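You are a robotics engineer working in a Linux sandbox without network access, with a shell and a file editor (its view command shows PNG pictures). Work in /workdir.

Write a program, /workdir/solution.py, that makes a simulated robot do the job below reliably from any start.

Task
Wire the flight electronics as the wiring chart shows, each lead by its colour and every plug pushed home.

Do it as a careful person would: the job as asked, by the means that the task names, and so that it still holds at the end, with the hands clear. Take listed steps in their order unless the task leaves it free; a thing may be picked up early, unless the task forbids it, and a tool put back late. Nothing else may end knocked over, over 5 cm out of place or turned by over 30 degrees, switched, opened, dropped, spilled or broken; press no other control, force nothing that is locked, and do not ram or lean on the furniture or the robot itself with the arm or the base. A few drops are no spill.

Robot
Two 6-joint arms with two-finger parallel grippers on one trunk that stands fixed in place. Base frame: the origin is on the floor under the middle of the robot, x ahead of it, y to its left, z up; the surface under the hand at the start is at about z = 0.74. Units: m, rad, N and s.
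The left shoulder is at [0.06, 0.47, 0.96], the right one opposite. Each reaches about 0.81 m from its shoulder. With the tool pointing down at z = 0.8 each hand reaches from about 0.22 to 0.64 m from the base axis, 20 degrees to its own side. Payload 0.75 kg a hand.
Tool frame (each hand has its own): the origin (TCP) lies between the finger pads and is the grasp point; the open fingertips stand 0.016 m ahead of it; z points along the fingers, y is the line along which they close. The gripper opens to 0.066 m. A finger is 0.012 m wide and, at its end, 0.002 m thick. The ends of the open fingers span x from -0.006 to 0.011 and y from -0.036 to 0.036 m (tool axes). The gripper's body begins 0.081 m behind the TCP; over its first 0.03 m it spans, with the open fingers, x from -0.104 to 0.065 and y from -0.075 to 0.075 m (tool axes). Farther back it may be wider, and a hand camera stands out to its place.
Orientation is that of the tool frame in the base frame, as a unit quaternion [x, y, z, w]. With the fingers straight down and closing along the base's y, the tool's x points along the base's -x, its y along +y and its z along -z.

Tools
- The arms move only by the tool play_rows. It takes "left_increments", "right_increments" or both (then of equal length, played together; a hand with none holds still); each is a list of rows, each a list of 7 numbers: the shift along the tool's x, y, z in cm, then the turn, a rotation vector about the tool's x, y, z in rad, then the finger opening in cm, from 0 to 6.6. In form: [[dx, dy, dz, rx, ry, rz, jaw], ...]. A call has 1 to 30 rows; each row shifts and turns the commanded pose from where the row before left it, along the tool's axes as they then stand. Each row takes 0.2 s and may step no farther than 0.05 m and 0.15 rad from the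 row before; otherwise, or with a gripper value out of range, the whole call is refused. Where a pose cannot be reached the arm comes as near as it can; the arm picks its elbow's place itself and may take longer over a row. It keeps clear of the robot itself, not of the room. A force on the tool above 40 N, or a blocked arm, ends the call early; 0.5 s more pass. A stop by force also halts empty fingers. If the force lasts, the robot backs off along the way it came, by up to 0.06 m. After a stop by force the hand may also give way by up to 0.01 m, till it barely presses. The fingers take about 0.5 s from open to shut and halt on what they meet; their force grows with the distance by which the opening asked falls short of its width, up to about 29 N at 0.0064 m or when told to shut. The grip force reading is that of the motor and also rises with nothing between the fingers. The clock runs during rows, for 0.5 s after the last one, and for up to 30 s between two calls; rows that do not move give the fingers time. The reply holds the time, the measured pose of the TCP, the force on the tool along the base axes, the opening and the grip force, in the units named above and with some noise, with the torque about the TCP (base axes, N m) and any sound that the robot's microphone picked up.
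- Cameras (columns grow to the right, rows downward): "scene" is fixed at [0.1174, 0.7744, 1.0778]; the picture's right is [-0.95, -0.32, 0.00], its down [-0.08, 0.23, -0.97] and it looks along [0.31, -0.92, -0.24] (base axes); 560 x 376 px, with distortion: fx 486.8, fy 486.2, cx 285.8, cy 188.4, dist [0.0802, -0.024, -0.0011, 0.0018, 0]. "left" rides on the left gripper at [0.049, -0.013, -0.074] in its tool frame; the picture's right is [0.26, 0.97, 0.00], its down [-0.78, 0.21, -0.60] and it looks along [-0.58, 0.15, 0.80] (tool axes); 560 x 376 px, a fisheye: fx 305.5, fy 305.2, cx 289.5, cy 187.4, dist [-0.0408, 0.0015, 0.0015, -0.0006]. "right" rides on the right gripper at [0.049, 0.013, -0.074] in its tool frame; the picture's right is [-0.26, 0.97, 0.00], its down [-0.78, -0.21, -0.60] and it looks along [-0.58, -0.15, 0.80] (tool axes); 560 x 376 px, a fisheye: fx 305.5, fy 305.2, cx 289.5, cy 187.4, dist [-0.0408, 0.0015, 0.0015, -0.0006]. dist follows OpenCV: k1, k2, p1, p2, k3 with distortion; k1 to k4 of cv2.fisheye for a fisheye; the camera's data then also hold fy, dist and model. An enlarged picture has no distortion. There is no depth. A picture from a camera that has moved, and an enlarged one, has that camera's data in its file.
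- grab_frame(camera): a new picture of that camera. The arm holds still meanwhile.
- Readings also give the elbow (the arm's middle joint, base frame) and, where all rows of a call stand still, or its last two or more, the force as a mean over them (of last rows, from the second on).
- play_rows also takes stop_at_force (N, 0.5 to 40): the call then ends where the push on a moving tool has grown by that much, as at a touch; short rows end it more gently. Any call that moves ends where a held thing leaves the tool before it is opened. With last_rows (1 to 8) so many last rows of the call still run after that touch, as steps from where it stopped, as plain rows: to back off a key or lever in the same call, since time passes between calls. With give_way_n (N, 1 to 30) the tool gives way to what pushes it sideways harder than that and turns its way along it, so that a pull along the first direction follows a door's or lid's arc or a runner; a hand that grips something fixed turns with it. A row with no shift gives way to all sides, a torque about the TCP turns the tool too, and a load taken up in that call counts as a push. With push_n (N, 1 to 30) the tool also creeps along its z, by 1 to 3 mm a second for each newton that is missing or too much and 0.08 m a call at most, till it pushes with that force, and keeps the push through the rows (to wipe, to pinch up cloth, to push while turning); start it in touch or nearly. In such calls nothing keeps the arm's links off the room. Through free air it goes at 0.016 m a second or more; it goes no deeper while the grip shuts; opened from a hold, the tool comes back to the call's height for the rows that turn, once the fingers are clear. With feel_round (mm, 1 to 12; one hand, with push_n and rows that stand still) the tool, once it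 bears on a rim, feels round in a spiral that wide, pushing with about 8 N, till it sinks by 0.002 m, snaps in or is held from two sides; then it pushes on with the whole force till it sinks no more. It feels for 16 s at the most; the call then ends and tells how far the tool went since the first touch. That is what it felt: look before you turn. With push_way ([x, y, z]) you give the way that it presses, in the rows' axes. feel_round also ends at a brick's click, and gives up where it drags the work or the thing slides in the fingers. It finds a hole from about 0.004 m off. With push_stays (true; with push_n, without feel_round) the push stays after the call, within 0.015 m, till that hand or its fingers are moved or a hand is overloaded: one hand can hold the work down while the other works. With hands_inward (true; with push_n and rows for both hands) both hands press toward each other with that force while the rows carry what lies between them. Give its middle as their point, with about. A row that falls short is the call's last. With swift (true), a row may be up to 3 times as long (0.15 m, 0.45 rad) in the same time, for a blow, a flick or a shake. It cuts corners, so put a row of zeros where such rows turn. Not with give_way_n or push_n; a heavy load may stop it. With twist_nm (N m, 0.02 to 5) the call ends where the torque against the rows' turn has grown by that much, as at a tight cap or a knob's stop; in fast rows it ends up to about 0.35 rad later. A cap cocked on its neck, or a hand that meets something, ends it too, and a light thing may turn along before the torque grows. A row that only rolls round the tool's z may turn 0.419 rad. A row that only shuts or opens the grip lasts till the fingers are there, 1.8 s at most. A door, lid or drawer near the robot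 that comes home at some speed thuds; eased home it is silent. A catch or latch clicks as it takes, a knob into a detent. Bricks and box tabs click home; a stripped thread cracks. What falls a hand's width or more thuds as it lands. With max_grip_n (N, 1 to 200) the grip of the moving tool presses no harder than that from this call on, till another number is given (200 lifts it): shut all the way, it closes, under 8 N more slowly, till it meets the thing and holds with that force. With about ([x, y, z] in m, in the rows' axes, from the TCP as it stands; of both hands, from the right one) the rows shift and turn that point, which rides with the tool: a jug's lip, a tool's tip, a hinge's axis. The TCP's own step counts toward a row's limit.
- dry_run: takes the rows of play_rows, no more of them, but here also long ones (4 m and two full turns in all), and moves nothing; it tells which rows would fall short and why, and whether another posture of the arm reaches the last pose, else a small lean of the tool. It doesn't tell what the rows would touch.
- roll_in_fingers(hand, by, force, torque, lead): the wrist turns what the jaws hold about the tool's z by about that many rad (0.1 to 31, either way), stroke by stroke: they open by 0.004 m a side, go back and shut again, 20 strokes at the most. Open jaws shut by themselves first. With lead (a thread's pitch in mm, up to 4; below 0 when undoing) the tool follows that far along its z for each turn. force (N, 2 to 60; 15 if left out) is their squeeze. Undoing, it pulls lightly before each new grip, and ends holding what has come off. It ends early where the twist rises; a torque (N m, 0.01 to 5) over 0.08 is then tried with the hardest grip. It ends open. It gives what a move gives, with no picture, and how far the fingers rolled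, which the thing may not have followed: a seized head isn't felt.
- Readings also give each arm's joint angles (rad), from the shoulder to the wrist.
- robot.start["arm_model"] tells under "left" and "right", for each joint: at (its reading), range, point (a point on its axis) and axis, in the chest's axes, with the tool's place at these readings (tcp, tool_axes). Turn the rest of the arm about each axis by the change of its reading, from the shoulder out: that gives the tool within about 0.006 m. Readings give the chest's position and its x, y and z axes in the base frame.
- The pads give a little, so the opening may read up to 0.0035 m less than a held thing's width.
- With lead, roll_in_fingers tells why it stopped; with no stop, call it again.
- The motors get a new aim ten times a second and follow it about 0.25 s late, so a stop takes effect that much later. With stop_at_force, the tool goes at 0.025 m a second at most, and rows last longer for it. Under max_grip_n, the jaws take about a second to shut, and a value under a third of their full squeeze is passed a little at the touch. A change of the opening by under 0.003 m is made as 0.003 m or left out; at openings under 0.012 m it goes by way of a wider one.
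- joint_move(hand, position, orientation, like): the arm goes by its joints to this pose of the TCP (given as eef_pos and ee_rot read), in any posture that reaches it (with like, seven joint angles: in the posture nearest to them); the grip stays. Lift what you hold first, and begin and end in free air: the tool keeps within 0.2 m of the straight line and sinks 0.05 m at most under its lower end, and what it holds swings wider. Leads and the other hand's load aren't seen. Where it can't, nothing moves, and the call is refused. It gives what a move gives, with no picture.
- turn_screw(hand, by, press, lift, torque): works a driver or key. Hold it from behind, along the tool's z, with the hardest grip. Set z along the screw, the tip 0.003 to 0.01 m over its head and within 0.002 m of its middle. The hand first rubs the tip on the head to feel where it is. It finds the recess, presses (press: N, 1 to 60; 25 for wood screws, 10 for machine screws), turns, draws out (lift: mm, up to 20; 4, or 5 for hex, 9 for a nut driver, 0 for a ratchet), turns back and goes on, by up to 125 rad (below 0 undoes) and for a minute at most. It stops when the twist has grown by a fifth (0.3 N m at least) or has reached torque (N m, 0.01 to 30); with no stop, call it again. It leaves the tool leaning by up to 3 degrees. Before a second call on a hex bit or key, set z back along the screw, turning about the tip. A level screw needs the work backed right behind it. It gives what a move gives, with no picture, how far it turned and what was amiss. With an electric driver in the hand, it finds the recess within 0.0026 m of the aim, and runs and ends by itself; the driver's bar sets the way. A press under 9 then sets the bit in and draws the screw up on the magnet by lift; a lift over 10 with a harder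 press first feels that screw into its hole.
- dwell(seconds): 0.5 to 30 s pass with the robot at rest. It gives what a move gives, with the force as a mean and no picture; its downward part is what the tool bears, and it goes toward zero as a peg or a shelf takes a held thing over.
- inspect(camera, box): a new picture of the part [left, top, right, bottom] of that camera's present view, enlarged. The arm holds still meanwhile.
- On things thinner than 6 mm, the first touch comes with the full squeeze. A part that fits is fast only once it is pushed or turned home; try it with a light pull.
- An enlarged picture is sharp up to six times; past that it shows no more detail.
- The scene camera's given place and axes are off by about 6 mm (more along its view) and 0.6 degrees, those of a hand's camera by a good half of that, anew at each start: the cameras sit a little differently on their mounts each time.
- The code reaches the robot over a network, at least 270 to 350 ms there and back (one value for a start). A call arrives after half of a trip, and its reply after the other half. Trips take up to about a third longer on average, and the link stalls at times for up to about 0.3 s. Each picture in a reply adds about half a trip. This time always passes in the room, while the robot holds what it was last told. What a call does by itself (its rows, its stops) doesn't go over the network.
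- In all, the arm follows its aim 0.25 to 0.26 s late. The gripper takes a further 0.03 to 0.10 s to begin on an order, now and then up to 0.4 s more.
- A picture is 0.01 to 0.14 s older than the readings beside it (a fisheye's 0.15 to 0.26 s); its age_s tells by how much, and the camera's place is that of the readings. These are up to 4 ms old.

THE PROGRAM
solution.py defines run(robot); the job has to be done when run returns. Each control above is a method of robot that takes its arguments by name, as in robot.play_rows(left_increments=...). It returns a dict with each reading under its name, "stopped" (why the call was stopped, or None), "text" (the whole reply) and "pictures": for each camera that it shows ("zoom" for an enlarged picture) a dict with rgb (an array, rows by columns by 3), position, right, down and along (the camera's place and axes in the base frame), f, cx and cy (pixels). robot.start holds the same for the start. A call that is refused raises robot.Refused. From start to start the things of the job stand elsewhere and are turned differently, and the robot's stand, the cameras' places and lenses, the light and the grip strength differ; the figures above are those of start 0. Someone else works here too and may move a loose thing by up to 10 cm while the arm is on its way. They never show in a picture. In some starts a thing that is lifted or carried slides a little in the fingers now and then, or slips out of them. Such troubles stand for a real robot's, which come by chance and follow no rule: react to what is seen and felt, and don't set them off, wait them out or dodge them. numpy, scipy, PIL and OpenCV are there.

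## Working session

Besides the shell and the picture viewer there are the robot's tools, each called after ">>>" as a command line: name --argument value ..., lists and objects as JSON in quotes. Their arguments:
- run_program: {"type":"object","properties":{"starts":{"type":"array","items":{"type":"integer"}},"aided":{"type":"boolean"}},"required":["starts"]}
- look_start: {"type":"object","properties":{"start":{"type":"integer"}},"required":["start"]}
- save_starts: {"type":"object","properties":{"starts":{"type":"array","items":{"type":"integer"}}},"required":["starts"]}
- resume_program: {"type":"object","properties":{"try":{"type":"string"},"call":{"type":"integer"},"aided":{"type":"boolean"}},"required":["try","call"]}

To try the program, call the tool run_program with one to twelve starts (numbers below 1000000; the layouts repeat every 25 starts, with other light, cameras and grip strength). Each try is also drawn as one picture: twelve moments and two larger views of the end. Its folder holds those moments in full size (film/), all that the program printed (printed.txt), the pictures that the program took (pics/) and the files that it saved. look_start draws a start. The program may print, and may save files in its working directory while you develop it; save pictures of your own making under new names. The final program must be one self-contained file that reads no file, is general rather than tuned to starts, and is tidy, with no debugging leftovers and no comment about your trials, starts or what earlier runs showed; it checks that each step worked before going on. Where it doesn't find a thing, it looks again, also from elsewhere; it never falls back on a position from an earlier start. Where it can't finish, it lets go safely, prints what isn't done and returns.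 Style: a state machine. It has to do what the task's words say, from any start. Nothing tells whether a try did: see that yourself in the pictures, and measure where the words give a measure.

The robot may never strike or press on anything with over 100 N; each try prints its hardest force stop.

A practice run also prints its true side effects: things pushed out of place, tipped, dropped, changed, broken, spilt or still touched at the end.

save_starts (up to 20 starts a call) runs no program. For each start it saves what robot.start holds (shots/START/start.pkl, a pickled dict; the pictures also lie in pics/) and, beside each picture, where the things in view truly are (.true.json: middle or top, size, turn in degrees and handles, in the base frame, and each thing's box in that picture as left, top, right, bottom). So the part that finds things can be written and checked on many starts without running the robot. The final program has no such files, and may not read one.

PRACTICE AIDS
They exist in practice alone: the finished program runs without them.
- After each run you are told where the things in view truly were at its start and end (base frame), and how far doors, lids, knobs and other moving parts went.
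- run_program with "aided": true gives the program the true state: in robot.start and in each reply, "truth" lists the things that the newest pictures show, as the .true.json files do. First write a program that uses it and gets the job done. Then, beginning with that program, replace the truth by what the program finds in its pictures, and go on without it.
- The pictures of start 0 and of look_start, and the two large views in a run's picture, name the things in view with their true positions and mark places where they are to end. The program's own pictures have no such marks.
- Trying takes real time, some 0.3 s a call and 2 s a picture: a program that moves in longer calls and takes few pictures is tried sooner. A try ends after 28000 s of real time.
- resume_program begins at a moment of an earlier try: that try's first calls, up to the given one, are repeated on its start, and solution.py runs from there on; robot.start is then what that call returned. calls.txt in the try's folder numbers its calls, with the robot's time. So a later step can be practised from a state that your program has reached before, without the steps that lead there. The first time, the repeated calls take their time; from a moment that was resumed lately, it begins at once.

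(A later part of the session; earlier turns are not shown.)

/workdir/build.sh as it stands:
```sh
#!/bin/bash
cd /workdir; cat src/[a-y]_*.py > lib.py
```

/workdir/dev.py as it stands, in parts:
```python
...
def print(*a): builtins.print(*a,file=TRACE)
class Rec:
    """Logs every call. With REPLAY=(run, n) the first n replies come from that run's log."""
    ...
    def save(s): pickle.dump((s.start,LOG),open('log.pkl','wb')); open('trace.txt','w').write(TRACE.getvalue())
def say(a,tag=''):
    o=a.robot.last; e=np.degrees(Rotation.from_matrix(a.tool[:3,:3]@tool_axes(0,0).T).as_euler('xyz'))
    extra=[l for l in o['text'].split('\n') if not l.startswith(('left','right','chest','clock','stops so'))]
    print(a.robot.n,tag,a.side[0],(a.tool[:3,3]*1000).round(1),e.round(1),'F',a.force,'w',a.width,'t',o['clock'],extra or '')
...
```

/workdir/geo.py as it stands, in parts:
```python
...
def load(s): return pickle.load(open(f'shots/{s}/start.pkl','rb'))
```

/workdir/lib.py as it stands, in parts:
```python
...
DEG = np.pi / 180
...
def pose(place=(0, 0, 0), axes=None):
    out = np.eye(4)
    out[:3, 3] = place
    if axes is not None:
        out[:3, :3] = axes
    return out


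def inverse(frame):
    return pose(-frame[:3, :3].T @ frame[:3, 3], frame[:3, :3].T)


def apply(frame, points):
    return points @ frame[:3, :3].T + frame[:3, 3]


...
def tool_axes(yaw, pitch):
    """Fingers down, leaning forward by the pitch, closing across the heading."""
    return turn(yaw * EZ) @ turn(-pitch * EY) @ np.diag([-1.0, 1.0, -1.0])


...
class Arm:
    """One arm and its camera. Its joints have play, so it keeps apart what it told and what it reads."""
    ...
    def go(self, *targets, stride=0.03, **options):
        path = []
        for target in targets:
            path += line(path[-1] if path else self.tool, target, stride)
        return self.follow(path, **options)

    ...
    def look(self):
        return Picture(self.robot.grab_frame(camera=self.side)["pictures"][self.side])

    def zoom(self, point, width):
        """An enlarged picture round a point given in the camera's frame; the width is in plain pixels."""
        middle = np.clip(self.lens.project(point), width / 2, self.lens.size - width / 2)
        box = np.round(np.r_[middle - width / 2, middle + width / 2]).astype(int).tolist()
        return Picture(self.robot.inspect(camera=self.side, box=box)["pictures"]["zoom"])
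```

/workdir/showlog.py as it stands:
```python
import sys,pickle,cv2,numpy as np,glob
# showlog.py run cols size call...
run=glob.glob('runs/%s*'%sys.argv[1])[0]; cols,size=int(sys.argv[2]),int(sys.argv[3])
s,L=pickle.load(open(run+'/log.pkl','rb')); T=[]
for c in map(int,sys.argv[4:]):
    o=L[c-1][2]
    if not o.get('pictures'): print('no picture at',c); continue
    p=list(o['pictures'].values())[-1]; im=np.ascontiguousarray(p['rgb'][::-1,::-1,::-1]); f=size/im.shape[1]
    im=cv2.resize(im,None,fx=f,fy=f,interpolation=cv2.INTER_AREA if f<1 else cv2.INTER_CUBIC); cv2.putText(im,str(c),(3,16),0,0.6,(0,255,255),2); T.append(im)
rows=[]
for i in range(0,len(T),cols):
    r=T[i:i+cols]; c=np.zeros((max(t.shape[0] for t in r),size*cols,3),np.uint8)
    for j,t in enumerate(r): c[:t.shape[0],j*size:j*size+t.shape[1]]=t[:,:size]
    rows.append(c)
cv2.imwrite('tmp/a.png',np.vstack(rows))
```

View /workdir/tmp/a.png

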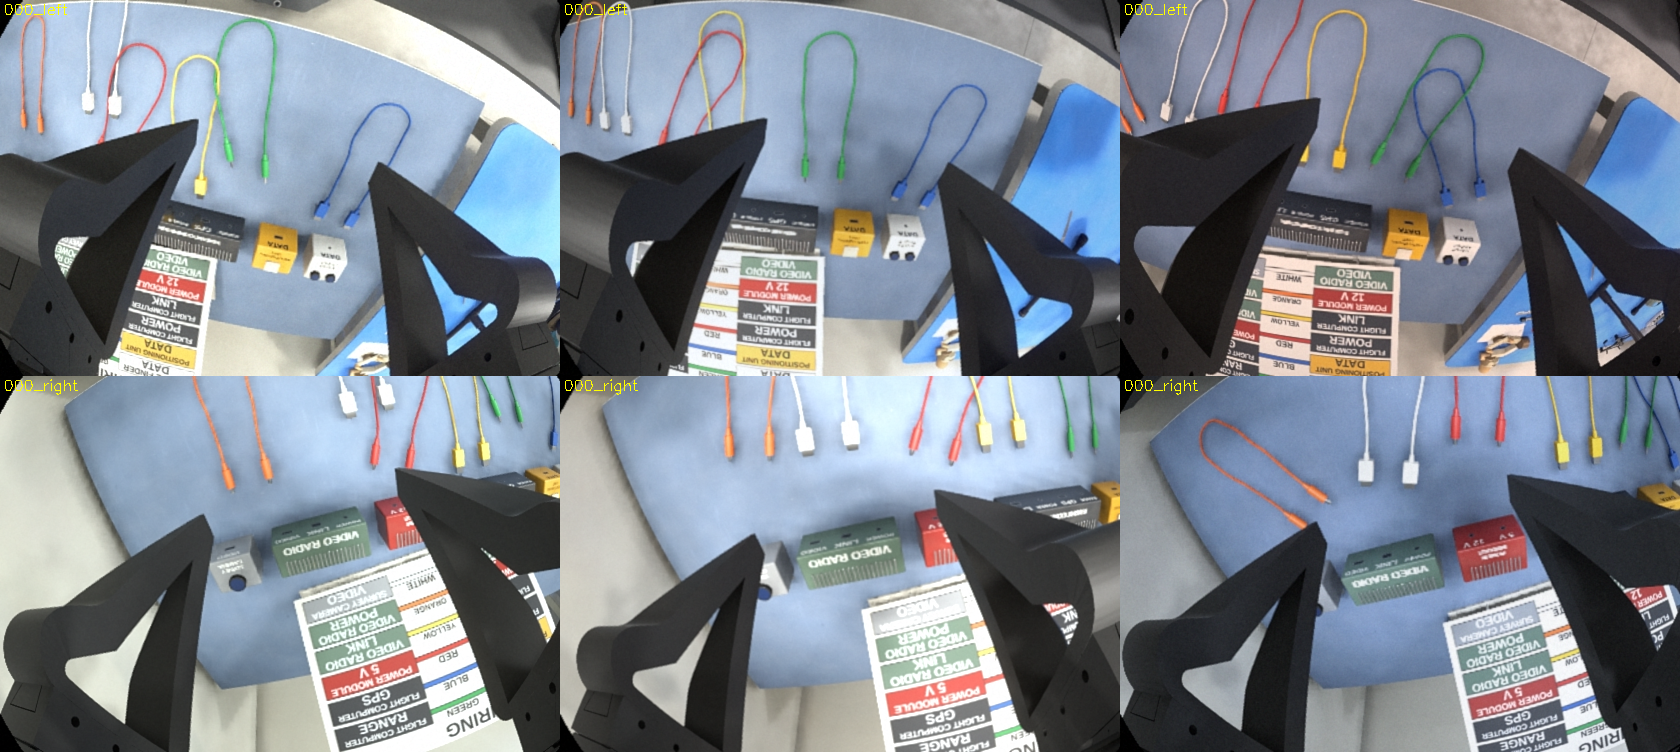

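```bash
cd /workdir; python3 - <<'E'
import pickle,json,numpy as np,glob
np.set_printoptions(precision=3,suppress=True,linewidth=200)
from scipy.spatial.transform import Rotation as R
for s in range(25):
    st=pickle.load(open(f'shots/{s}/start.pkl','rb'))
    P={}
    for f in glob.glob(f'shots/{s}/pics/*.true.json'):
        for t in json.load(open(f))['things']:
            if t['name'].endswith('plug'): P[(t['name'][:3],tuple(t['centre'][:2]))]=t['yaw']+90
    print(s,np.array(st['left_eef_pos']),np.array(st['right_eef_pos']),np.array(st['chest position']),R.from_quat(st['left_ee_rot']).as_euler('xyz',degrees=True).round(0))
    print('    ',' '.join('%s(%d,%d,%d)'%(k[0],k[1][0]*1000,k[1][1]*1000,v) for k,v in sorted(P.items(),key=lambda kv:-kv[0][1][1])))
E
```

```text
0 [0.278 0.078 1.047] [ 0.332 -0.254  1.096] [ 0.   -0.    0.96] [179.  -0. 180.]
     blu(452,275,15) blu(466,221,15) gre(448,123,3) gre(451,67,3) yel(414,-16,18) yel(431,-69,18) red(419,-157,7) red(426,-213,7) ora(401,-378,11) ora(412,-433,11)
1 [0.277 0.081 1.06 ] [ 0.41  -0.322  1.079] [0.   0.   0.96] [179.  -0. 180.]
     blu(508,244,-6) blu(503,188,-6) gre(454,81,14) gre(441,23,21) yel(512,-13,4) yel(517,-67,-1) red(503,-153,-18) red(486,-206,-18) ora(467,-360,-3) ora(465,-416,-3)
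2 [0.281 0.065 1.065] [ 0.421 -0.273  1.039] [0.   0.   0.96] [179.  -0. 180.]
     blu(517,252,-12) blu(505,198,-12) gre(482,97,4) gre(486,42,4) yel(464,-57,3) yel(465,-110,1) red(480,-153,-23) red(457,-202,-25) ora(419,-380,-18) ora(402,-433,-18)
3 [0.284 0.048 1.056] [ 0.38  -0.225  1.036] [-0.   -0.    0.96] [179.  -0. 180.]
     blu(490,232,28) blu(518,184,29) gre(478,116,-11) gre(465,61,-15) yel(480,8,0) yel(480,-48,-1) red(434,-129,-16) red(419,-182,-16) ora(451,-380,32) ora(481,-428,32)
4 [0.342 0.083 1.019] [ 0.359 -0.213  1.029] [0.   0.   0.96] [179.  -1. 180.]
     blu(480,234,-14) blu(467,180,-14) gre(467,105,-9) gre(458,50,-9) yel(485,0,14) yel(499,-54,14) red(471,-174,-20) red(452,-226,-20) ora(472,-435,-9) ora(463,-490,-9)
5 [0.284 0.048 1.04 ] [ 0.391 -0.361  1.033] [-0.   -0.    0.96] [179.  -1. 180.]
     blu(404,224,8) blu(412,169,8) gre(394,70,-14) gre(381,15,-14) yel(445,-71,22) yel(466,-123,22) red(397,-147,-3) red(394,-203,-3) ora(446,-387,20) ora(465,-439,20)
6 [0.286 0.027 1.06 ] [ 0.411 -0.327  1.028] [-0.    0.    0.96] [179.  -0. 180.]
     blu(524,262,-13) blu(511,207,-13) gre(442,114,26) gre(464,65,15) yel(476,-6,8) yel(482,-61,-1) red(452,-170,-22) red(431,-222,-22) ora(363,-383,33) ora(393,-430,32)
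7 [0.349 0.041 1.013] [ 0.336 -0.248  1.085] [-0.   -0.    0.96] [179.  -1. 180.]
     blu(471,226,-27) blu(445,176,-27) gre(477,114,0) gre(477,58,0) yel(514,-82,-1) red(413,-127,17) yel(514,-138,0) red(427,-185,15) ora(405,-362,39) ora(439,-406,39)
8 [0.342 0.086 0.973] [ 0.386 -0.292  1.   ] [ 0.   -0.    0.96] [179.  -1. 180.]
     blu(463,213,4) blu(467,157,4) gre(507,124,2) gre(509,68,2) yel(470,-6,21) yel(489,-58,18) red(481,-165,-9) red(473,-220,-14) ora(506,-361,-3) ora(510,-417,-7)
9 [0.345 0.07  0.972] [ 0.344 -0.236  1.094] [ 0.   -0.    0.96] [179.  -1. 180.]
     blu(428,242,19) blu(445,188,16) gre(492,113,-15) gre(475,60,-18) yel(442,-2,-5) yel(437,-58,-5) red(430,-145,-26) red(405,-195,-26) ora(440,-383,21) ora(460,-435,21)
10 [0.349 0.045 0.972] [ 0.348 -0.23   1.074] [0.   0.   0.96] [179.  -0. 180.]
     blu(385,211,18) blu(407,159,23) gre(399,57,-27) gre(373,7,-27) yel(466,-26,-2) yel(464,-82,-2) red(366,-114,27) red(391,-163,27) ora(386,-410,-32) ora(351,-457,-29)
11 [0.35  0.036 1.006] [ 0.381 -0.28   1.09 ] [0.   0.   0.96] [179.  -1. 180.]
     blu(511,258,-27) blu(486,208,-27) gre(512,74,-10) gre(488,27,-17) yel(499,-29,-16) yel(483,-82,-25) red(429,-158,-6) red(423,-214,-6) ora(445,-397,-1) ora(444,-453,-1)
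12 [0.346 0.068 1.004] [ 0.384 -0.297  1.078] [0.   0.   0.96] [179.  -0. 180.]
     blu(480,214,-1) blu(478,158,-1) gre(407,86,28) gre(447,40,23) yel(468,-41,-21) yel(445,-92,-22) red(423,-158,12) red(434,-212,12) ora(511,-435,-19) ora(493,-488,-19)
13 [0.339 0.098 1.015] [ 0.401 -0.278  1.002] [-0.    0.    0.96] [179.  -1. 180.]
     blu(481,256,-4) blu(476,200,-4) gre(513,116,-16) gre(499,62,-16) yel(463,-50,-25) yel(439,-101,-25) red(487,-146,-5) red(482,-201,-5) ora(466,-429,-30) ora(438,-477,-30)
14 [0.351 0.026 0.972] [ 0.373 -0.285  1.033] [ 0.   -0.    0.96] [179.  -0. 180.]
     blu(486,239,-20) blu(467,186,-20) gre(503,119,-6) gre(497,64,-6) yel(513,-8,-1) yel(512,-64,-1) red(482,-150,9) red(490,-205,9) ora(384,-358,-29) ora(357,-406,-29)
15 [0.348 0.047 0.972] [ 0.364 -0.284  1.048] [-0.   -0.    0.96] [179.  -1. 180.]
     blu(465,171,-2) blu(463,115,-2) gre(509,17,-15) gre(494,-37,-15) yel(462,-90,-16) yel(447,-144,-16) red(453,-197,35) red(486,-242,35) ora(515,-493,7) ora(522,-548,7)
16 [0.347 0.058 0.972] [ 0.338 -0.246  1.078] [-0.    0.    0.96] [179.  -1. 180.]
     blu(506,262,2) blu(508,206,2) gre(509,98,-28) gre(483,49,-28) yel(494,-76,5) red(404,-107,29) yel(490,-133,6) red(425,-181,19) ora(439,-390,26) ora(464,-440,26)
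17 [0.348 0.05  1.027] [ 0.343 -0.239  1.057] [-0.   -0.    0.96] [179.  -1. 180.]
     blu(467,231,-20) blu(447,178,-20) gre(456,116,22) gre(477,64,22) yel(478,-7,4) yel(482,-63,4) red(465,-167,32) red(500,-213,34) ora(424,-391,17) ora(441,-444,17)
18 [0.35  0.031 0.972] [ 0.352 -0.224  1.06 ] [0.   0.   0.96] [179.  -1. 180.]
     blu(515,206,-19) blu(496,153,-19) gre(514,77,-14) gre(501,23,-14) yel(497,-64,-28) yel(470,-113,-28) red(485,-177,-15) red(470,-231,-15) ora(383,-389,-25) ora(368,-421,-24)
19 [0.35  0.033 0.972] [ 0.476 -0.367  0.998] [0.   0.   0.96] [179.  -1. 180.]
     blu(501,217,-4) blu(497,162,-4) gre(461,46,-11) gre(450,-9,-12) yel(435,-65,18) yel(452,-118,18) red(487,-178,26) red(511,-228,26) ora(393,-349,12) ora(405,-403,12)
20 [0.35  0.029 0.972] [ 0.406 -0.27   1.026] [-0.    0.    0.96] [179.  -1. 180.]
     blu(465,219,-2) blu(462,163,-2) gre(489,108,-10) gre(479,53,-10) yel(436,-13,13) yel(449,-68,13) red(450,-132,14) red(464,-186,14) ora(410,-392,26) ora(434,-442,26)
21 [0.351 0.028 0.972] [ 0.336 -0.248  1.076] [-0.   -0.    0.96] [179.  -1. 180.]
     blu(497,218,-21) blu(476,166,-21) gre(487,67,12) gre(499,12,12) yel(440,-50,27) yel(465,-100,27) red(461,-166,19) red(479,-220,18) ora(491,-380,5) ora(497,-436,5)
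22 [0.352 0.016 0.972] [ 0.348 -0.231  1.046] [-0.    0.    0.96] [179.  -1. 180.]
     blu(386,126,14) gre(489,114,-3) blu(400,72,14) gre(486,59,-3) yel(503,-53,11) yel(508,-108,7) red(485,-177,-11) red(482,-227,-16) ora(484,-421,-21) ora(465,-473,-21)
23 [0.348 0.049 0.994] [ 0.43  -0.354  1.036] [ 0.   -0.    0.96] [179.  -1. 180.]
     blu(456,217,-34) blu(424,171,-35) gre(445,103,23) gre(466,51,23) yel(481,-67,-6) yel(476,-123,-6) red(460,-178,20) red(465,-235,14) ora(411,-310,3) ora(415,-366,6)
24 [0.285 0.045 1.062] [ 0.381 -0.313  1.066] [ 0.   -0.    0.96] [179.  -0. 180.]
     blu(469,223,-27) blu(443,173,-27) gre(458,121,18) gre(475,67,18) yel(503,-45,-5) yel(498,-101,-5) red(404,-139,14) red(418,-193,14) ora(464,-402,20) ora(483,-454,20)
```

```bash
cd /workdir
cat > ex6.py <<'E'
def experiment(r):
    for side,ys in (('right',(-0.20,-0.42)),('left',(0.0,0.2))):
        a=Arm(r,side)
        for y in ys:
            a.go(pose([0.36,y,0.92],tool_axes(0,5*DEG)),stride=0.04); say(a,'survey')
            a.look(); a.zoom(apply(inverse(a.mount),np.array([-0.012,0,0.0])),250)
def run(robot):
    r=Rec(robot)
    try: experiment(r)
    finally: r.save()
E
./build.sh; cat lib.py dev.py ex6.py > solution.py
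```

```text
(no output)
```

>>> run_program --starts '[1,2,3,4,5,6,7,8,9,10,11,12]'

```text
start 1: the program ran to its end; ended at 12 s after 12 calls; force stops 0; side effects: none; picture: runs/016_start1/film.png
truly, at the start (base frame, m): green lead middle [0.329, 0.026, 0.743]; green plug middle [0.454, 0.081, 0.745], turned -76.0 degrees; green plug middle [0.441, 0.023, 0.746], turned -69.0 degrees; blue lead middle [0.386, 0.228, 0.742]; blue plug middle [0.508, 0.244, 0.745], turned -96.0 degrees; blue plug middle [0.503, 0.188, 0.745], turned -96.0 degrees; red lead middle [0.381, -0.145, 0.743]; red plug middle [0.503, -0.153, 0.746], turned -108.0 degrees; red plug middle [0.486, -0.206, 0.746], turned -108.0 degrees; yellow lead middle [0.392, -0.042, 0.743]; yellow plug middle [0.512, -0.013, 0.746], turned -86.0 degrees; yellow plug middle [0.517, -0.067, 0.746], turned -91.0 degrees; orange lead middle [0.346, -0.382, 0.742]; orange plug middle [0.467, -0.36, 0.746], turned -93.0 degrees; orange plug middle [0.465, -0.416, 0.746], turned -93.0 degrees; white lead middle [0.283, -0.205, 0.742]
truly, at the end (base frame, m): green lead middle [0.329, 0.026, 0.743]; green plug middle [0.454, 0.081, 0.745], turned -76.0 degrees; green plug middle [0.441, 0.023, 0.746], turned -69.0 degrees; blue lead middle [0.386, 0.228, 0.742]; blue plug middle [0.508, 0.244, 0.745], turned -96.0 degrees; blue plug middle [0.503, 0.188, 0.745], turned -96.0 degrees; red lead middle [0.381, -0.145, 0.743]; red plug middle [0.503, -0.153, 0.746], turned -108.0 degrees; red plug middle [0.486, -0.206, 0.746], turned -108.0 degrees; yellow lead middle [0.392, -0.042, 0.743]; yellow plug middle [0.512, -0.013, 0.746], turned -86.0 degrees; yellow plug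 middle [0.517, -0.067, 0.746], turned -91.0 degrees; orange lead middle [0.346, -0.382, 0.742]; orange plug middle [0.467, -0.36, 0.746], turned -93.0 degrees; orange plug middle [0.465, -0.416, 0.746], turned -93.0 degrees; white lead middle [0.283, -0.205, 0.742]

start 2: the program ran to its end; ended at 11 s after 12 calls; force stops 0; side effects: none; picture: runs/016_start2/film.png
truly, at the start (base frame, m): green lead middle [0.362, 0.06, 0.742]; green plug middle [0.482, 0.097, 0.745], turned -86.0 degrees; green plug middle [0.486, 0.042, 0.745], turned -86.0 degrees; blue lead middle [0.393, 0.25, 0.742]; blue plug middle [0.517, 0.252, 0.745], turned -102.0 degrees; blue plug middle [0.505, 0.198, 0.745], turned -102.0 degrees; red lead middle [0.362, -0.121, 0.743]; red plug middle [0.48, -0.153, 0.746], turned -113.0 degrees; red plug middle [0.457, -0.202, 0.746], turned -115.0 degrees; yellow lead middle [0.342, -0.091, 0.743]; yellow plug middle [0.464, -0.057, 0.746], turned -87.0 degrees; yellow plug middle [0.465, -0.11, 0.747], turned -89.0 degrees; orange lead middle [0.296, -0.37, 0.742]; orange plug middle [0.419, -0.38, 0.746], turned -108.0 degrees; orange plug middle [0.402, -0.433, 0.746], turned -108.0 degrees; white lead middle [0.31, -0.293, 0.742]
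truly, at the end (base frame, m): green lead middle [0.362, 0.06, 0.742]; green plug middle [0.482, 0.097, 0.745], turned -86.0 degrees; green plug middle [0.486, 0.042, 0.745], turned -86.0 degrees; blue lead middle [0.393, 0.25, 0.742]; blue plug middle [0.517, 0.252, 0.745], turned -102.0 degrees; blue plug middle [0.505, 0.198, 0.745], turned -102.0 degrees; red lead middle [0.362, -0.121, 0.743]; red plug middle [0.48, -0.153, 0.746], turned -113.0 degrees; red plug middle [0.457, -0.202, 0.746], turned -115.0 degrees; yellow lead middle [0.342, -0.091, 0.743]; yellow plug middle [0.464, -0.057, 0.746], turned -87.0 degrees; yellow plug middle [0.465, -0.11, 0.747], turned -89.0 degrees; orange lead middle [0.296, -0.37, 0.742]; orange plug middle [0.419, -0.38, 0.746], turned -108.0 degrees; orange plug middle [0.402, -0.433, 0.746], turned -108.0 degrees; white lead middle [0.31, -0.293, 0.742]

start 3: the program ran to its end; ended at 12 s after 12 calls; force stops 0; side effects: none; picture: runs/016_start3/film.png
truly, at the start (base frame, m): green lead middle [0.352, 0.119, 0.743]; green plug middle [0.478, 0.116, 0.746], turned -101.0 degrees; green plug middle [0.465, 0.061, 0.745], turned -105.0 degrees; blue lead middle [0.399, 0.149, 0.742]; blue plug middle [0.49, 0.232, 0.745], turned -62.0 degrees; blue plug middle [0.518, 0.184, 0.745], turned -61.0 degrees; red lead middle [0.311, -0.122, 0.742]; red plug middle [0.434, -0.129, 0.746], turned -106.0 degrees; red plug middle [0.419, -0.182, 0.746], turned -106.0 degrees; yellow lead middle [0.358, -0.019, 0.742]; yellow plug middle [0.48, 0.008, 0.746], turned -90.0 degrees; yellow plug middle [0.48, -0.048, 0.746], turned -91.0 degrees; orange lead middle [0.363, -0.467, 0.742];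 orange plug middle [0.451, -0.38, 0.746], turned -58.0 degrees; orange plug middle [0.481, -0.428, 0.746], turned -58.0 degrees; white lead middle [0.339, -0.235, 0.742]
truly, at the end (base frame, m): green lead middle [0.352, 0.119, 0.743]; green plug middle [0.478, 0.116, 0.746], turned -101.0 degrees; green plug middle [0.465, 0.061, 0.745], turned -105.0 degrees; blue lead middle [0.399, 0.149, 0.742]; blue plug middle [0.49, 0.232, 0.745], turned -62.0 degrees; blue plug middle [0.518, 0.184, 0.745], turned -61.0 degrees; red lead middle [0.311, -0.122, 0.742]; red plug middle [0.434, -0.129, 0.746], turned -106.0 degrees; red plug middle [0.419, -0.182, 0.746], turned -106.0 degrees; yellow lead middle [0.358, -0.019, 0.742]; yellow plug middle [0.48, 0.008, 0.746], turned -90.0 degrees; yellow plug middle [0.48, -0.048, 0.746], turned -91.0 degrees; orange lead middle [0.363, -0.467, 0.742]; orange plug middle [0.451, -0.38, 0.746], turned -58.0 degrees; orange plug middle [0.481, -0.428, 0.746], turned -58.0 degrees; white lead middle [0.339, -0.235, 0.742]

start 4: the program ran to its end; ended at 12 s after 12 calls; force stops 0; side effects: none; picture: runs/016_start4/film.png
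truly, at the start (base frame, m): green lead middle [0.342, 0.098, 0.742]; green plug middle [0.467, 0.105, 0.745], turned -99.0 degrees; green plug middle [0.458, 0.05, 0.745], turned -99.0 degrees; blue lead middle [0.357, 0.235, 0.742]; blue plug middle [0.48, 0.234, 0.745], turned -104.0 degrees; blue plug middle [0.467, 0.18, 0.745], turned -104.0 degrees; red lead middle [0.349, -0.158, 0.742]; red plug middle [0.471, -0.174, 0.746], turned -110.0 degrees; red plug middle [0.452, -0.226, 0.746], turned -110.0 degrees; yellow lead middle [0.373, -0.057, 0.742]; yellow plug middle [0.485, 0.0, 0.746], turned -76.0 degrees; yellow plug middle [0.499, -0.054, 0.746], turned -76.0 degrees; orange lead middle [0.349, -0.443, 0.742]; orange plug middle [0.472, -0.435, 0.746], turned -99.0 degrees; orange plug middle [0.463, -0.49, 0.746], turned -99.0 degrees; white lead middle [0.37, -0.322, 0.742]
truly, at the end (base frame, m): green lead middle [0.342, 0.098, 0.742]; green plug middle [0.467, 0.105, 0.745], turned -99.0 degrees; green plug middle [0.458, 0.05, 0.745], turned -99.0 degrees; blue lead middle [0.357, 0.235, 0.742]; blue plug middle [0.48, 0.234, 0.745], turned -104.0 degrees; blue plug middle [0.467, 0.18, 0.745], turned -104.0 degrees; red lead middle [0.349, -0.158, 0.742]; red plug middle [0.471, -0.174, 0.746], turned -110.0 degrees; red plug middle [0.452, -0.226, 0.746], turned -110.0 degrees; yellow lead middle [0.373, -0.057, 0.742]; yellow plug middle [0.485, 0.0, 0.746], turned -76.0 degrees; yellow plug middle [0.499, -0.054, 0.746], turned -76.0 degrees; orange lead middle [0.349, -0.443, 0.742]; orange plug middle [0.472, -0.435, 0.746], turned -99.0 degrees; orange plug middle [0.463, -0.49, 0.746], turned -99.0 degrees; white lead middle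 [0.37, -0.322, 0.742]

start 5: the program ran to its end; ended at 12 s after 12 calls; force stops 0; side effects: none; picture: runs/016_start5/film.png
truly, at the start (base frame, m): green lead middle [0.269, 0.072, 0.742]; green plug middle [0.394, 0.07, 0.745], turned -104.0 degrees; green plug middle [0.381, 0.015, 0.745], turned -104.0 degrees; blue lead middle [0.289, 0.179, 0.742]; blue plug middle [0.404, 0.224, 0.745], turned -82.0 degrees; blue plug middle [0.412, 0.169, 0.745], turned -82.0 degrees; red lead middle [0.275, -0.168, 0.742]; red plug middle [0.397, -0.147, 0.746], turned -93.0 degrees; red plug middle [0.394, -0.203, 0.746], turned -93.0 degrees; yellow lead middle [0.337, -0.107, 0.742]; yellow plug middle [0.445, -0.071, 0.746], turned -68.0 degrees; yellow plug middle [0.466, -0.123, 0.746], turned -68.0 degrees; orange lead middle [0.342, -0.454, 0.742]; orange plug middle [0.446, -0.387, 0.746], turned -70.0 degrees; orange plug middle [0.465, -0.439, 0.746], turned -70.0 degrees; white lead middle [0.299, -0.335, 0.742]
truly, at the end (base frame, m): green lead middle [0.269, 0.072, 0.742]; green plug middle [0.394, 0.07, 0.745], turned -104.0 degrees; green plug middle [0.381, 0.015, 0.745], turned -104.0 degrees; blue lead middle [0.289, 0.179, 0.742]; blue plug middle [0.404, 0.224, 0.745], turned -82.0 degrees; blue plug middle [0.412, 0.169, 0.745], turned -82.0 degrees; red lead middle [0.275, -0.168, 0.742]; red plug middle [0.397, -0.147, 0.746], turned -93.0 degrees; red plug middle [0.394, -0.203, 0.746], turned -93.0 degrees; yellow lead middle [0.337, -0.107, 0.742]; yellow plug middle [0.445, -0.071, 0.746], turned -68.0 degrees; yellow plug middle [0.466, -0.123, 0.746], turned -68.0 degrees; orange lead middle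 [0.342, -0.454, 0.742]; orange plug middle [0.446, -0.387, 0.746], turned -70.0 degrees; orange plug middle [0.465, -0.439, 0.746], turned -70.0 degrees; white lead middle [0.299, -0.335, 0.742]

start 6: the program ran to its end; ended at 12 s after 12 calls; force stops 0; side effects: none; picture: runs/016_start6/film.png
truly, at the start (base frame, m): green lead middle [0.34, 0.042, 0.742]; green plug middle [0.442, 0.114, 0.745], turned -64.0 degrees; green plug middle [0.464, 0.065, 0.745], turned -75.0 degrees; blue lead middle [0.4, 0.261, 0.742]; blue plug middle [0.524, 0.262, 0.745], turned -103.0 degrees; blue plug middle [0.511, 0.207, 0.745], turned -103.0 degrees; red lead middle [0.329, -0.152, 0.742]; red plug middle [0.452, -0.17, 0.746], turned -112.0 degrees; red plug middle [0.431, -0.222, 0.746], turned -112.0 degrees; yellow lead middle [0.358, -0.048, 0.742]; yellow plug middle [0.476, -0.006, 0.746], turned -82.0 degrees; yellow plug middle [0.482, -0.061, 0.746], turned -91.0 degrees; orange lead middle [0.276, -0.471, 0.742]; orange plug middle [0.363, -0.383, 0.746], turned -57.0 degrees; orange plug middle [0.393, -0.43, 0.746], turned -58.0 degrees; white lead middle [0.357, -0.359, 0.742]
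truly, at the end (base frame, m): green lead middle [0.34, 0.042, 0.742]; green plug middle [0.442, 0.114, 0.745], turned -64.0 degrees; green plug middle [0.464, 0.065, 0.745], turned -75.0 degrees; blue lead middle [0.4, 0.261, 0.742]; blue plug middle [0.524, 0.262, 0.745], turned -103.0 degrees; blue plug middle [0.511, 0.207, 0.745], turned -103.0 degrees; red lead middle [0.329, -0.152, 0.742]; red plug middle [0.452, -0.17, 0.746], turned -112.0 degrees; red plug middle [0.431, -0.222, 0.746], turned -112.0 degrees; yellow lead middle [0.358, -0.048, 0.742]; yellow plug middle [0.476, -0.006, 0.746], turned -82.0 degrees; yellow plug middle [0.482, -0.061, 0.746], turned -91.0 degrees; orange lead middle [0.276, -0.471, 0.742]; orange plug middle [0.363, -0.383, 0.746], turned -57.0 degrees; orange plug middle [0.393, -0.43, 0.746], turned -58.0 degrees; white lead middle [0.357, -0.359, 0.742]

start 7: the program ran to its end; ended at 12 s after 12 calls; force stops 0; side effects: none; picture: runs/016_start7/film.png
truly, at the start (base frame, m): green lead middle [0.354, 0.087, 0.742]; green plug middle [0.477, 0.114, 0.745], turned -90.0 degrees; green plug middle [0.477, 0.058, 0.745], turned -90.0 degrees; blue lead middle [0.351, 0.255, 0.742]; blue plug middle [0.471, 0.226, 0.745], turned -117.0 degrees; blue plug middle [0.445, 0.176, 0.745], turned -117.0 degrees; red lead middle [0.304, -0.188, 0.744]; red plug middle [0.413, -0.127, 0.746], turned -73.0 degrees; red plug middle [0.427, -0.185, 0.746], turned -75.0 degrees; yellow lead middle [0.392, -0.109, 0.742]; yellow plug middle [0.514, -0.082, 0.746], turned -91.0 degrees; yellow plug middle [0.514, -0.138, 0.746], turned -90.0 degrees; orange lead middle [0.328, -0.459, 0.742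]; orange plug middle [0.405, -0.362, 0.746], turned -51.0 degrees; orange plug middle [0.439, -0.406, 0.746], turned -51.0 degrees; white lead middle [0.272, -0.206, 0.744]
truly, at the end (base frame, m): green lead middle [0.354, 0.087, 0.742]; green plug middle [0.477, 0.114, 0.745], turned -90.0 degrees; green plug middle [0.477, 0.058, 0.745], turned -90.0 degrees; blue lead middle [0.351, 0.255, 0.742]; blue plug middle [0.471, 0.226, 0.745], turned -117.0 degrees; blue plug middle [0.445, 0.176, 0.745], turned -117.0 degrees; red lead middle [0.304, -0.188, 0.744]; red plug middle [0.413, -0.127, 0.746], turned -73.0 degrees; red plug middle [0.427, -0.185, 0.746], turned -75.0 degrees; yellow lead middle [0.392, -0.109, 0.742]; yellow plug middle [0.514, -0.082, 0.746], turned -91.0 degrees; yellow plug middle [0.514, -0.138, 0.746], turned -90.0 degrees; orange lead middle [0.328, -0.459, 0.742]; orange plug middle [0.405, -0.362, 0.746], turned -51.0 degrees; orange plug middle [0.439, -0.406, 0.746], turned -51.0 degrees; white lead middle [0.272, -0.206, 0.744]

start 8: the program ran to its end; ended at 10 s after 12 calls; force stops 0; side effects: none; picture: runs/016_start8/film.png
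truly, at the start (base frame, m): green lead middle [0.386, 0.091, 0.742]; green plug middle [0.507, 0.124, 0.745], turned -88.0 degrees; green plug middle [0.509, 0.068, 0.745], turned -88.0 degrees; blue lead middle [0.345, 0.177, 0.742]; blue plug middle [0.463, 0.213, 0.745], turned -86.0 degrees; blue plug middle [0.467, 0.157, 0.745], turned -86.0 degrees; red lead middle [0.36, -0.166, 0.743]; red plug middle [0.481, -0.165, 0.746], turned -99.0 degrees; red plug middle [0.473, -0.22, 0.746], turned -104.0 degrees; yellow lead middle [0.366, -0.076, 0.743]; yellow plug middle [0.47, -0.006, 0.746], turned -69.0 degrees; yellow plug middle [0.489, -0.058, 0.746], turned -72.0 degrees; orange lead middle [0.388, -0.377, 0.743]; orange plug middle [0.506, -0.361, 0.746], turned -93.0 degrees; orange plug middle [0.51, -0.417, 0.746], turned -97.0 degrees; white lead middle [0.368, -0.303, 0.743]
truly, at the end (base frame, m): green lead middle [0.386, 0.091, 0.742]; green plug middle [0.507, 0.124, 0.745], turned -88.0 degrees; green plug middle [0.509, 0.068, 0.745], turned -88.0 degrees; blue lead middle [0.345, 0.177, 0.742]; blue plug middle [0.463, 0.213, 0.745], turned -86.0 degrees; blue plug middle [0.467, 0.157, 0.745], turned -86.0 degrees; red lead middle [0.36, -0.166, 0.743]; red plug middle [0.481, -0.165, 0.746], turned -99.0 degrees; red plug middle [0.473, -0.22, 0.746], turned -104.0 degrees; yellow lead middle [0.366, -0.076, 0.743]; yellow plug middle [0.47, -0.006, 0.746], turned -69.0 degrees; yellow plug middle [0.489, -0.058, 0.746], turned -72.0 degrees; orange lead middle [0.388, -0.377, 0.743]; orange plug middle [0.506, -0.361, 0.746], turned -93.0 degrees; orange plug middle [0.51, -0.417, 0.746], turned -97.0 degrees; white lead middle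 [0.368, -0.303, 0.743]

start 9: the program ran to its end; ended at 12 s after 12 calls; force stops 0; side effects: none; picture: runs/016_start9/film.png
truly, at the start (base frame, m): green lead middle [0.367, 0.124, 0.742]; green plug middle [0.492, 0.113, 0.745], turned -105.0 degrees; green plug middle [0.475, 0.06, 0.745], turned -108.0 degrees; blue lead middle [0.322, 0.179, 0.744]; blue plug middle [0.428, 0.242, 0.745], turned -71.0 degrees; blue plug middle [0.445, 0.188, 0.745], turned -74.0 degrees; red lead middle [0.31, -0.116, 0.742]; red plug middle [0.43, -0.145, 0.746], turned -116.0 degrees; red plug middle [0.405, -0.195, 0.746], turned -116.0 degrees; yellow lead middle [0.317, -0.019, 0.742]; yellow plug middle [0.442, -0.002, 0.746], turned -95.0 degrees; yellow plug middle [0.437, -0.058, 0.746], turned -95.0 degrees; orange lead middle [0.338, -0.453, 0.742]; orange plug middle [0.44, -0.383, 0.746], turned -69.0 degrees; orange plug middle [0.46, -0.435, 0.746], turned -69.0 degrees; white lead middle [0.389, -0.342, 0.742]
truly, at the end (base frame, m): green lead middle [0.367, 0.124, 0.742]; green plug middle [0.492, 0.113, 0.745], turned -105.0 degrees; green plug middle [0.475, 0.06, 0.745], turned -108.0 degrees; blue lead middle [0.322, 0.179, 0.744]; blue plug middle [0.428, 0.242, 0.745], turned -71.0 degrees; blue plug middle [0.445, 0.188, 0.745], turned -74.0 degrees; red lead middle [0.31, -0.116, 0.742]; red plug middle [0.43, -0.145, 0.746], turned -116.0 degrees; red plug middle [0.405, -0.195, 0.746], turned -116.0 degrees; yellow lead middle [0.317, -0.019, 0.742]; yellow plug middle [0.442, -0.002, 0.746], turned -95.0 degrees; yellow plug middle [0.437, -0.058, 0.746], turned -95.0 degrees; orange lead middle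 [0.338, -0.453, 0.742]; orange plug middle [0.44, -0.383, 0.746], turned -69.0 degrees; orange plug middle [0.46, -0.435, 0.746], turned -69.0 degrees; white lead middle [0.389, -0.342, 0.742]

start 10: the program ran to its end; ended at 10 s after 12 calls; force stops 0; side effects: none; picture: runs/016_start10/film.png
truly, at the start (base frame, m): green lead middle [0.276, 0.086, 0.743]; green plug middle [0.399, 0.057, 0.745], turned -117.0 degrees; green plug middle [0.373, 0.007, 0.745], turned -117.0 degrees; blue lead middle [0.284, 0.143, 0.743]; blue plug middle [0.385, 0.211, 0.745], turned -72.0 degrees; blue plug middle [0.407, 0.159, 0.745], turned -67.0 degrees; red lead middle [0.271, -0.193, 0.742]; red plug middle [0.366, -0.114, 0.746], turned -63.0 degrees; red plug middle [0.391, -0.163, 0.746], turned -63.0 degrees; yellow lead middle [0.343, -0.049, 0.742]; yellow plug middle [0.466, -0.026, 0.746], turned -92.0 degrees; yellow plug middle [0.464, -0.082, 0.746], turned -92.0 degrees; orange lead middle [0.265, -0.371, 0.744]; orange plug middle [0.386, -0.41, 0.746], turned -122.0 degrees; orange plug middle [0.351, -0.457, 0.746], turned -119.0 degrees; white lead middle [0.328, -0.387, 0.743]
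truly, at the end (base frame, m): green lead middle [0.276, 0.086, 0.743]; green plug middle [0.399, 0.057, 0.745], turned -117.0 degrees; green plug middle [0.373, 0.007, 0.745], turned -117.0 degrees; blue lead middle [0.284, 0.143, 0.743]; blue plug middle [0.385, 0.211, 0.745], turned -72.0 degrees; blue plug middle [0.407, 0.159, 0.745], turned -67.0 degrees; red lead middle [0.271, -0.193, 0.742]; red plug middle [0.366, -0.114, 0.746], turned -63.0 degrees; red plug middle [0.391, -0.163, 0.746], turned -63.0 degrees; yellow lead middle [0.343, -0.049, 0.742]; yellow plug middle [0.466, -0.026, 0.746], turned -92.0 degrees; yellow plug middle [0.464, -0.082, 0.746], turned -92.0 degrees; orange lead middle [0.265, -0.371, 0.744]; orange plug middle [0.386, -0.41, 0.746], turned -122.0 degrees; orange plug middle [0.351, -0.457, 0.746], turned -119.0 degrees; white lead middle [0.328, -0.387, 0.743]

start 11: the program ran to its end; ended at 12 s after 12 calls; force stops 0; side effects: none; picture: runs/016_start11/film.png
truly, at the start (base frame, m): green lead middle [0.381, 0.078, 0.742]; green plug middle [0.512, 0.074, 0.745], turned -100.0 degrees; green plug middle [0.488, 0.027, 0.745], turned -107.0 degrees; blue lead middle [0.391, 0.287, 0.742]; blue plug middle [0.511, 0.258, 0.745], turned -117.0 degrees; blue plug middle [0.486, 0.208, 0.745], turned -117.0 degrees; red lead middle [0.306, -0.173, 0.742]; red plug middle [0.429, -0.158, 0.746], turned -96.0 degrees; red plug middle [0.423, -0.214, 0.746], turned -96.0 degrees; yellow lead middle [0.378, -0.009, 0.742]; yellow plug middle [0.499, -0.029, 0.746], turned -106.0 degrees; yellow plug middle [0.483, -0.082, 0.746], turned -115.0 degrees; orange lead middle [0.324, -0.423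, 0.742]; orange plug middle [0.445, -0.397, 0.746], turned -91.0 degrees; orange plug middle [0.444, -0.453, 0.746], turned -91.0 degrees; white lead middle [0.286, -0.301, 0.742]
truly, at the end (base frame, m): green lead middle [0.381, 0.078, 0.742]; green plug middle [0.512, 0.074, 0.745], turned -100.0 degrees; green plug middle [0.488, 0.027, 0.745], turned -107.0 degrees; blue lead middle [0.391, 0.287, 0.742]; blue plug middle [0.511, 0.258, 0.745], turned -117.0 degrees; blue plug middle [0.486, 0.208, 0.745], turned -117.0 degrees; red lead middle [0.306, -0.173, 0.742]; red plug middle [0.429, -0.158, 0.746], turned -96.0 degrees; red plug middle [0.423, -0.214, 0.746], turned -96.0 degrees; yellow lead middle [0.378, -0.009, 0.742]; yellow plug middle [0.499, -0.029, 0.746], turned -106.0 degrees; yellow plug middle [0.483, -0.082, 0.746], turned -115.0 degrees; orange lead middle [0.324, -0.423, 0.742]; orange plug middle [0.445, -0.397, 0.746], turned -91.0 degrees; orange plug middle [0.444, -0.453, 0.746], turned -91.0 degrees; white lead middle [0.286, -0.301, 0.742]

start 12: the program ran to its end; ended at 11 s after 12 calls; force stops 0; side effects: none; picture: runs/016_start12/film.png
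truly, at the start (base frame, m): green lead middle [0.318, 0.007, 0.744]; green plug middle [0.407, 0.086, 0.745], turned -62.0 degrees; green plug middle [0.447, 0.04, 0.746], turned -67.0 degrees; blue lead middle [0.359, 0.189, 0.742]; blue plug middle [0.48, 0.214, 0.745], turned -91.0 degrees; blue plug middle [0.478, 0.158, 0.745], turned -91.0 degrees; red lead middle [0.311, -0.21, 0.742]; red plug middle [0.423, -0.158, 0.746], turned -78.0 degrees; red plug middle [0.434, -0.212, 0.746], turned -78.0 degrees; yellow lead middle [0.343, -0.022, 0.743]; yellow plug middle [0.468, -0.041, 0.746], turned -111.0 degrees; yellow plug middle [0.445, -0.092, 0.746], turned -112.0 degrees; orange lead middle [0.388, -0.422, 0.742]; orange plug middle [0.511, -0.435, 0.746], turned -109.0 degrees; orange plug middle [0.493, -0.488, 0.746], turned -109.0 degrees; white lead middle [0.315, -0.312, 0.742]
truly, at the end (base frame, m): green lead middle [0.318, 0.007, 0.744]; green plug middle [0.407, 0.086, 0.745], turned -62.0 degrees; green plug middle [0.447, 0.04, 0.746], turned -67.0 degrees; blue lead middle [0.359, 0.189, 0.742]; blue plug middle [0.48, 0.214, 0.745], turned -91.0 degrees; blue plug middle [0.478, 0.158, 0.745], turned -91.0 degrees; red lead middle [0.311, -0.21, 0.742]; red plug middle [0.423, -0.158, 0.746], turned -78.0 degrees; red plug middle [0.434, -0.212, 0.746], turned -78.0 degrees; yellow lead middle [0.343, -0.022, 0.743]; yellow plug middle [0.468, -0.041, 0.746], turned -111.0 degrees; yellow plug middle [0.445, -0.092, 0.746], turned -112.0 degrees; orange lead middle [0.388, -0.422, 0.742]; orange plug middle [0.511, -0.435, 0.746], turned -109.0 degrees; orange plug middle [0.493, -0.488, 0.746], turned -109.0 degrees; white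 lead middle [0.315, -0.312, 0.742]
```

```bash
ls /workdir/runs
```

```text
002_start1
004_start0
005_start0
006_start0
007_start0
008_start0
009_start0
010_start0
011_start0
012_start0
013_start0
014_start0
015_start0
016_start1
016_start10
016_start11
016_start12
016_start2
016_start3
016_start4
016_start5
016_start6
016_start7
016_start8
016_start9
```

```bash
cd /workdir; ls -l --time-style=full-iso runs/016_start*/log.pkl | awk '{print $7,$9}' | sort; python3 showlog.py 016_start7 4 420 2 5 8 11 3 6 9 12
```

```text
23:26:44.363023659 runs/016_start2/log.pkl
23:26:44.649473371 runs/016_start5/log.pkl
23:26:45.372045618 runs/016_start6/log.pkl
23:26:45.619974533 runs/016_start11/log.pkl
23:27:14.463024759 runs/016_start12/log.pkl
23:27:14.851920190 runs/016_start8/log.pkl
23:27:17.016859651 runs/016_start10/log.pkl
23:27:19.185165062 runs/016_start1/log.pkl
23:27:42.107025769 runs/016_start7/log.pkl
23:27:45.051025877 runs/016_start4/log.pkl
23:27:46.483025929 runs/016_start9/log.pkl
23:27:46.495591064 runs/016_start3/log.pkl
```

View /workdir/tmp/a.png

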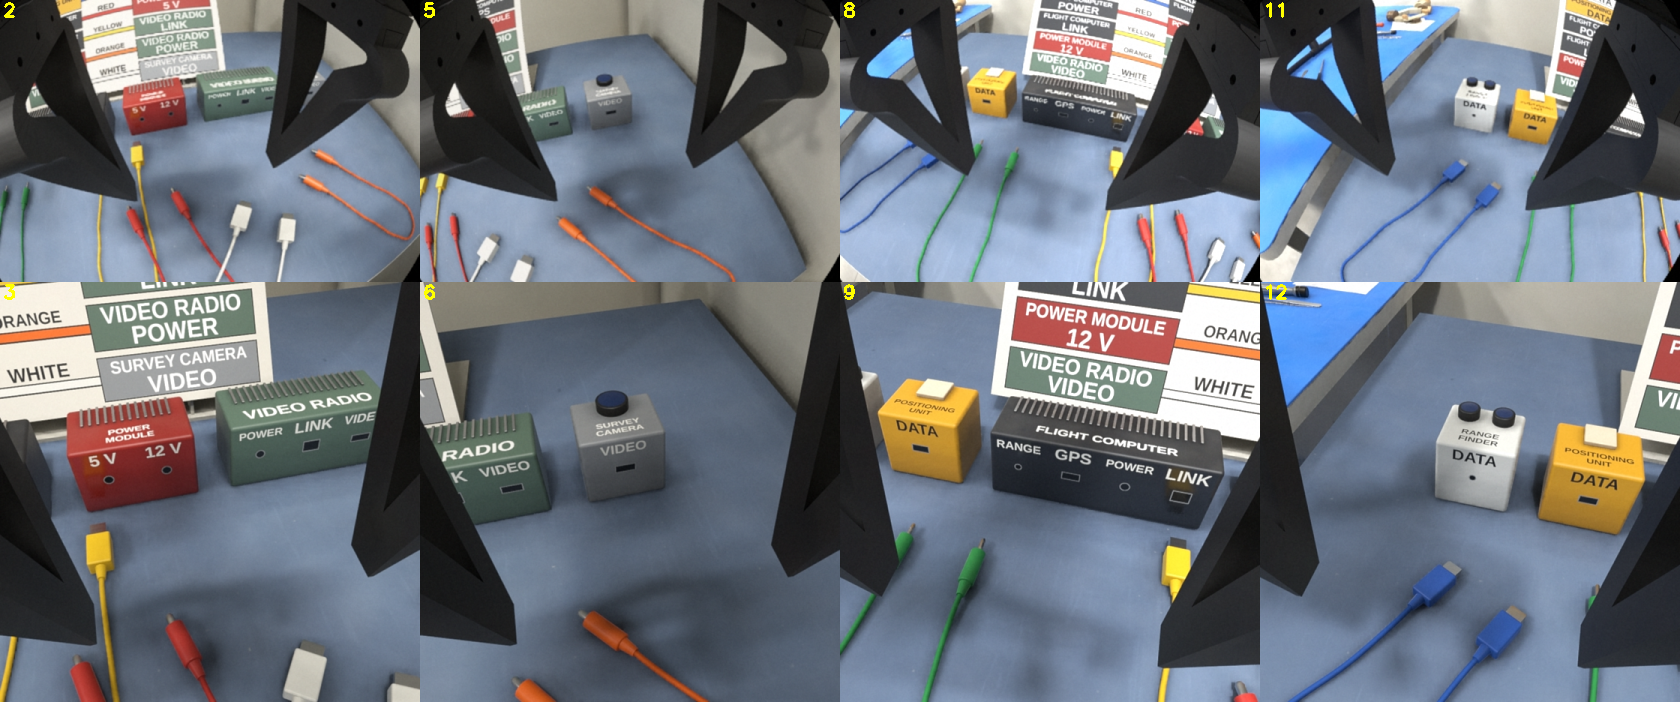

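```bash
cd /workdir
python3 - <<'E'
import pickle
s,L=pickle.load(open('runs/015_start0/log.pkl','rb'))
print([(i+1,round(l[3][l[1]['camera']+'_gripper_width']*1000,1),l[1]['camera'][0]) for i,l in enumerate(L) if l[0]=='inspect'])
E
```

```text
[(3, 35.1, 'l'), (7, 9.6, 'l'), (9, 9.6, 'l'), (19, 9.6, 'l'), (22, 27.8, 'l'), (26, 35.1, 'r'), (30, 10.7, 'r'), (32, 10.7, 'r'), (42, 10.7, 'r'), (45, 27.8, 'r'), (48, 34.8, 'r'), (52, 15.9, 'r'), (54, 15.9, 'r'), (64, 15.9, 'r'), (67, 27.8, 'r'), (70, 34.8, 'r'), (74, 18.0, 'r'), (76, 18.0, 'r'), (78, 18.0, 'r'), (83, 18.0, 'r'), (88, 18.0, 'r'), (91, 27.8, 'r')]
```

```bash
cd /workdir; python3 showlog.py 015 4 450 3 9 32 54 76 48 70 91
```

```text
(no output)
```

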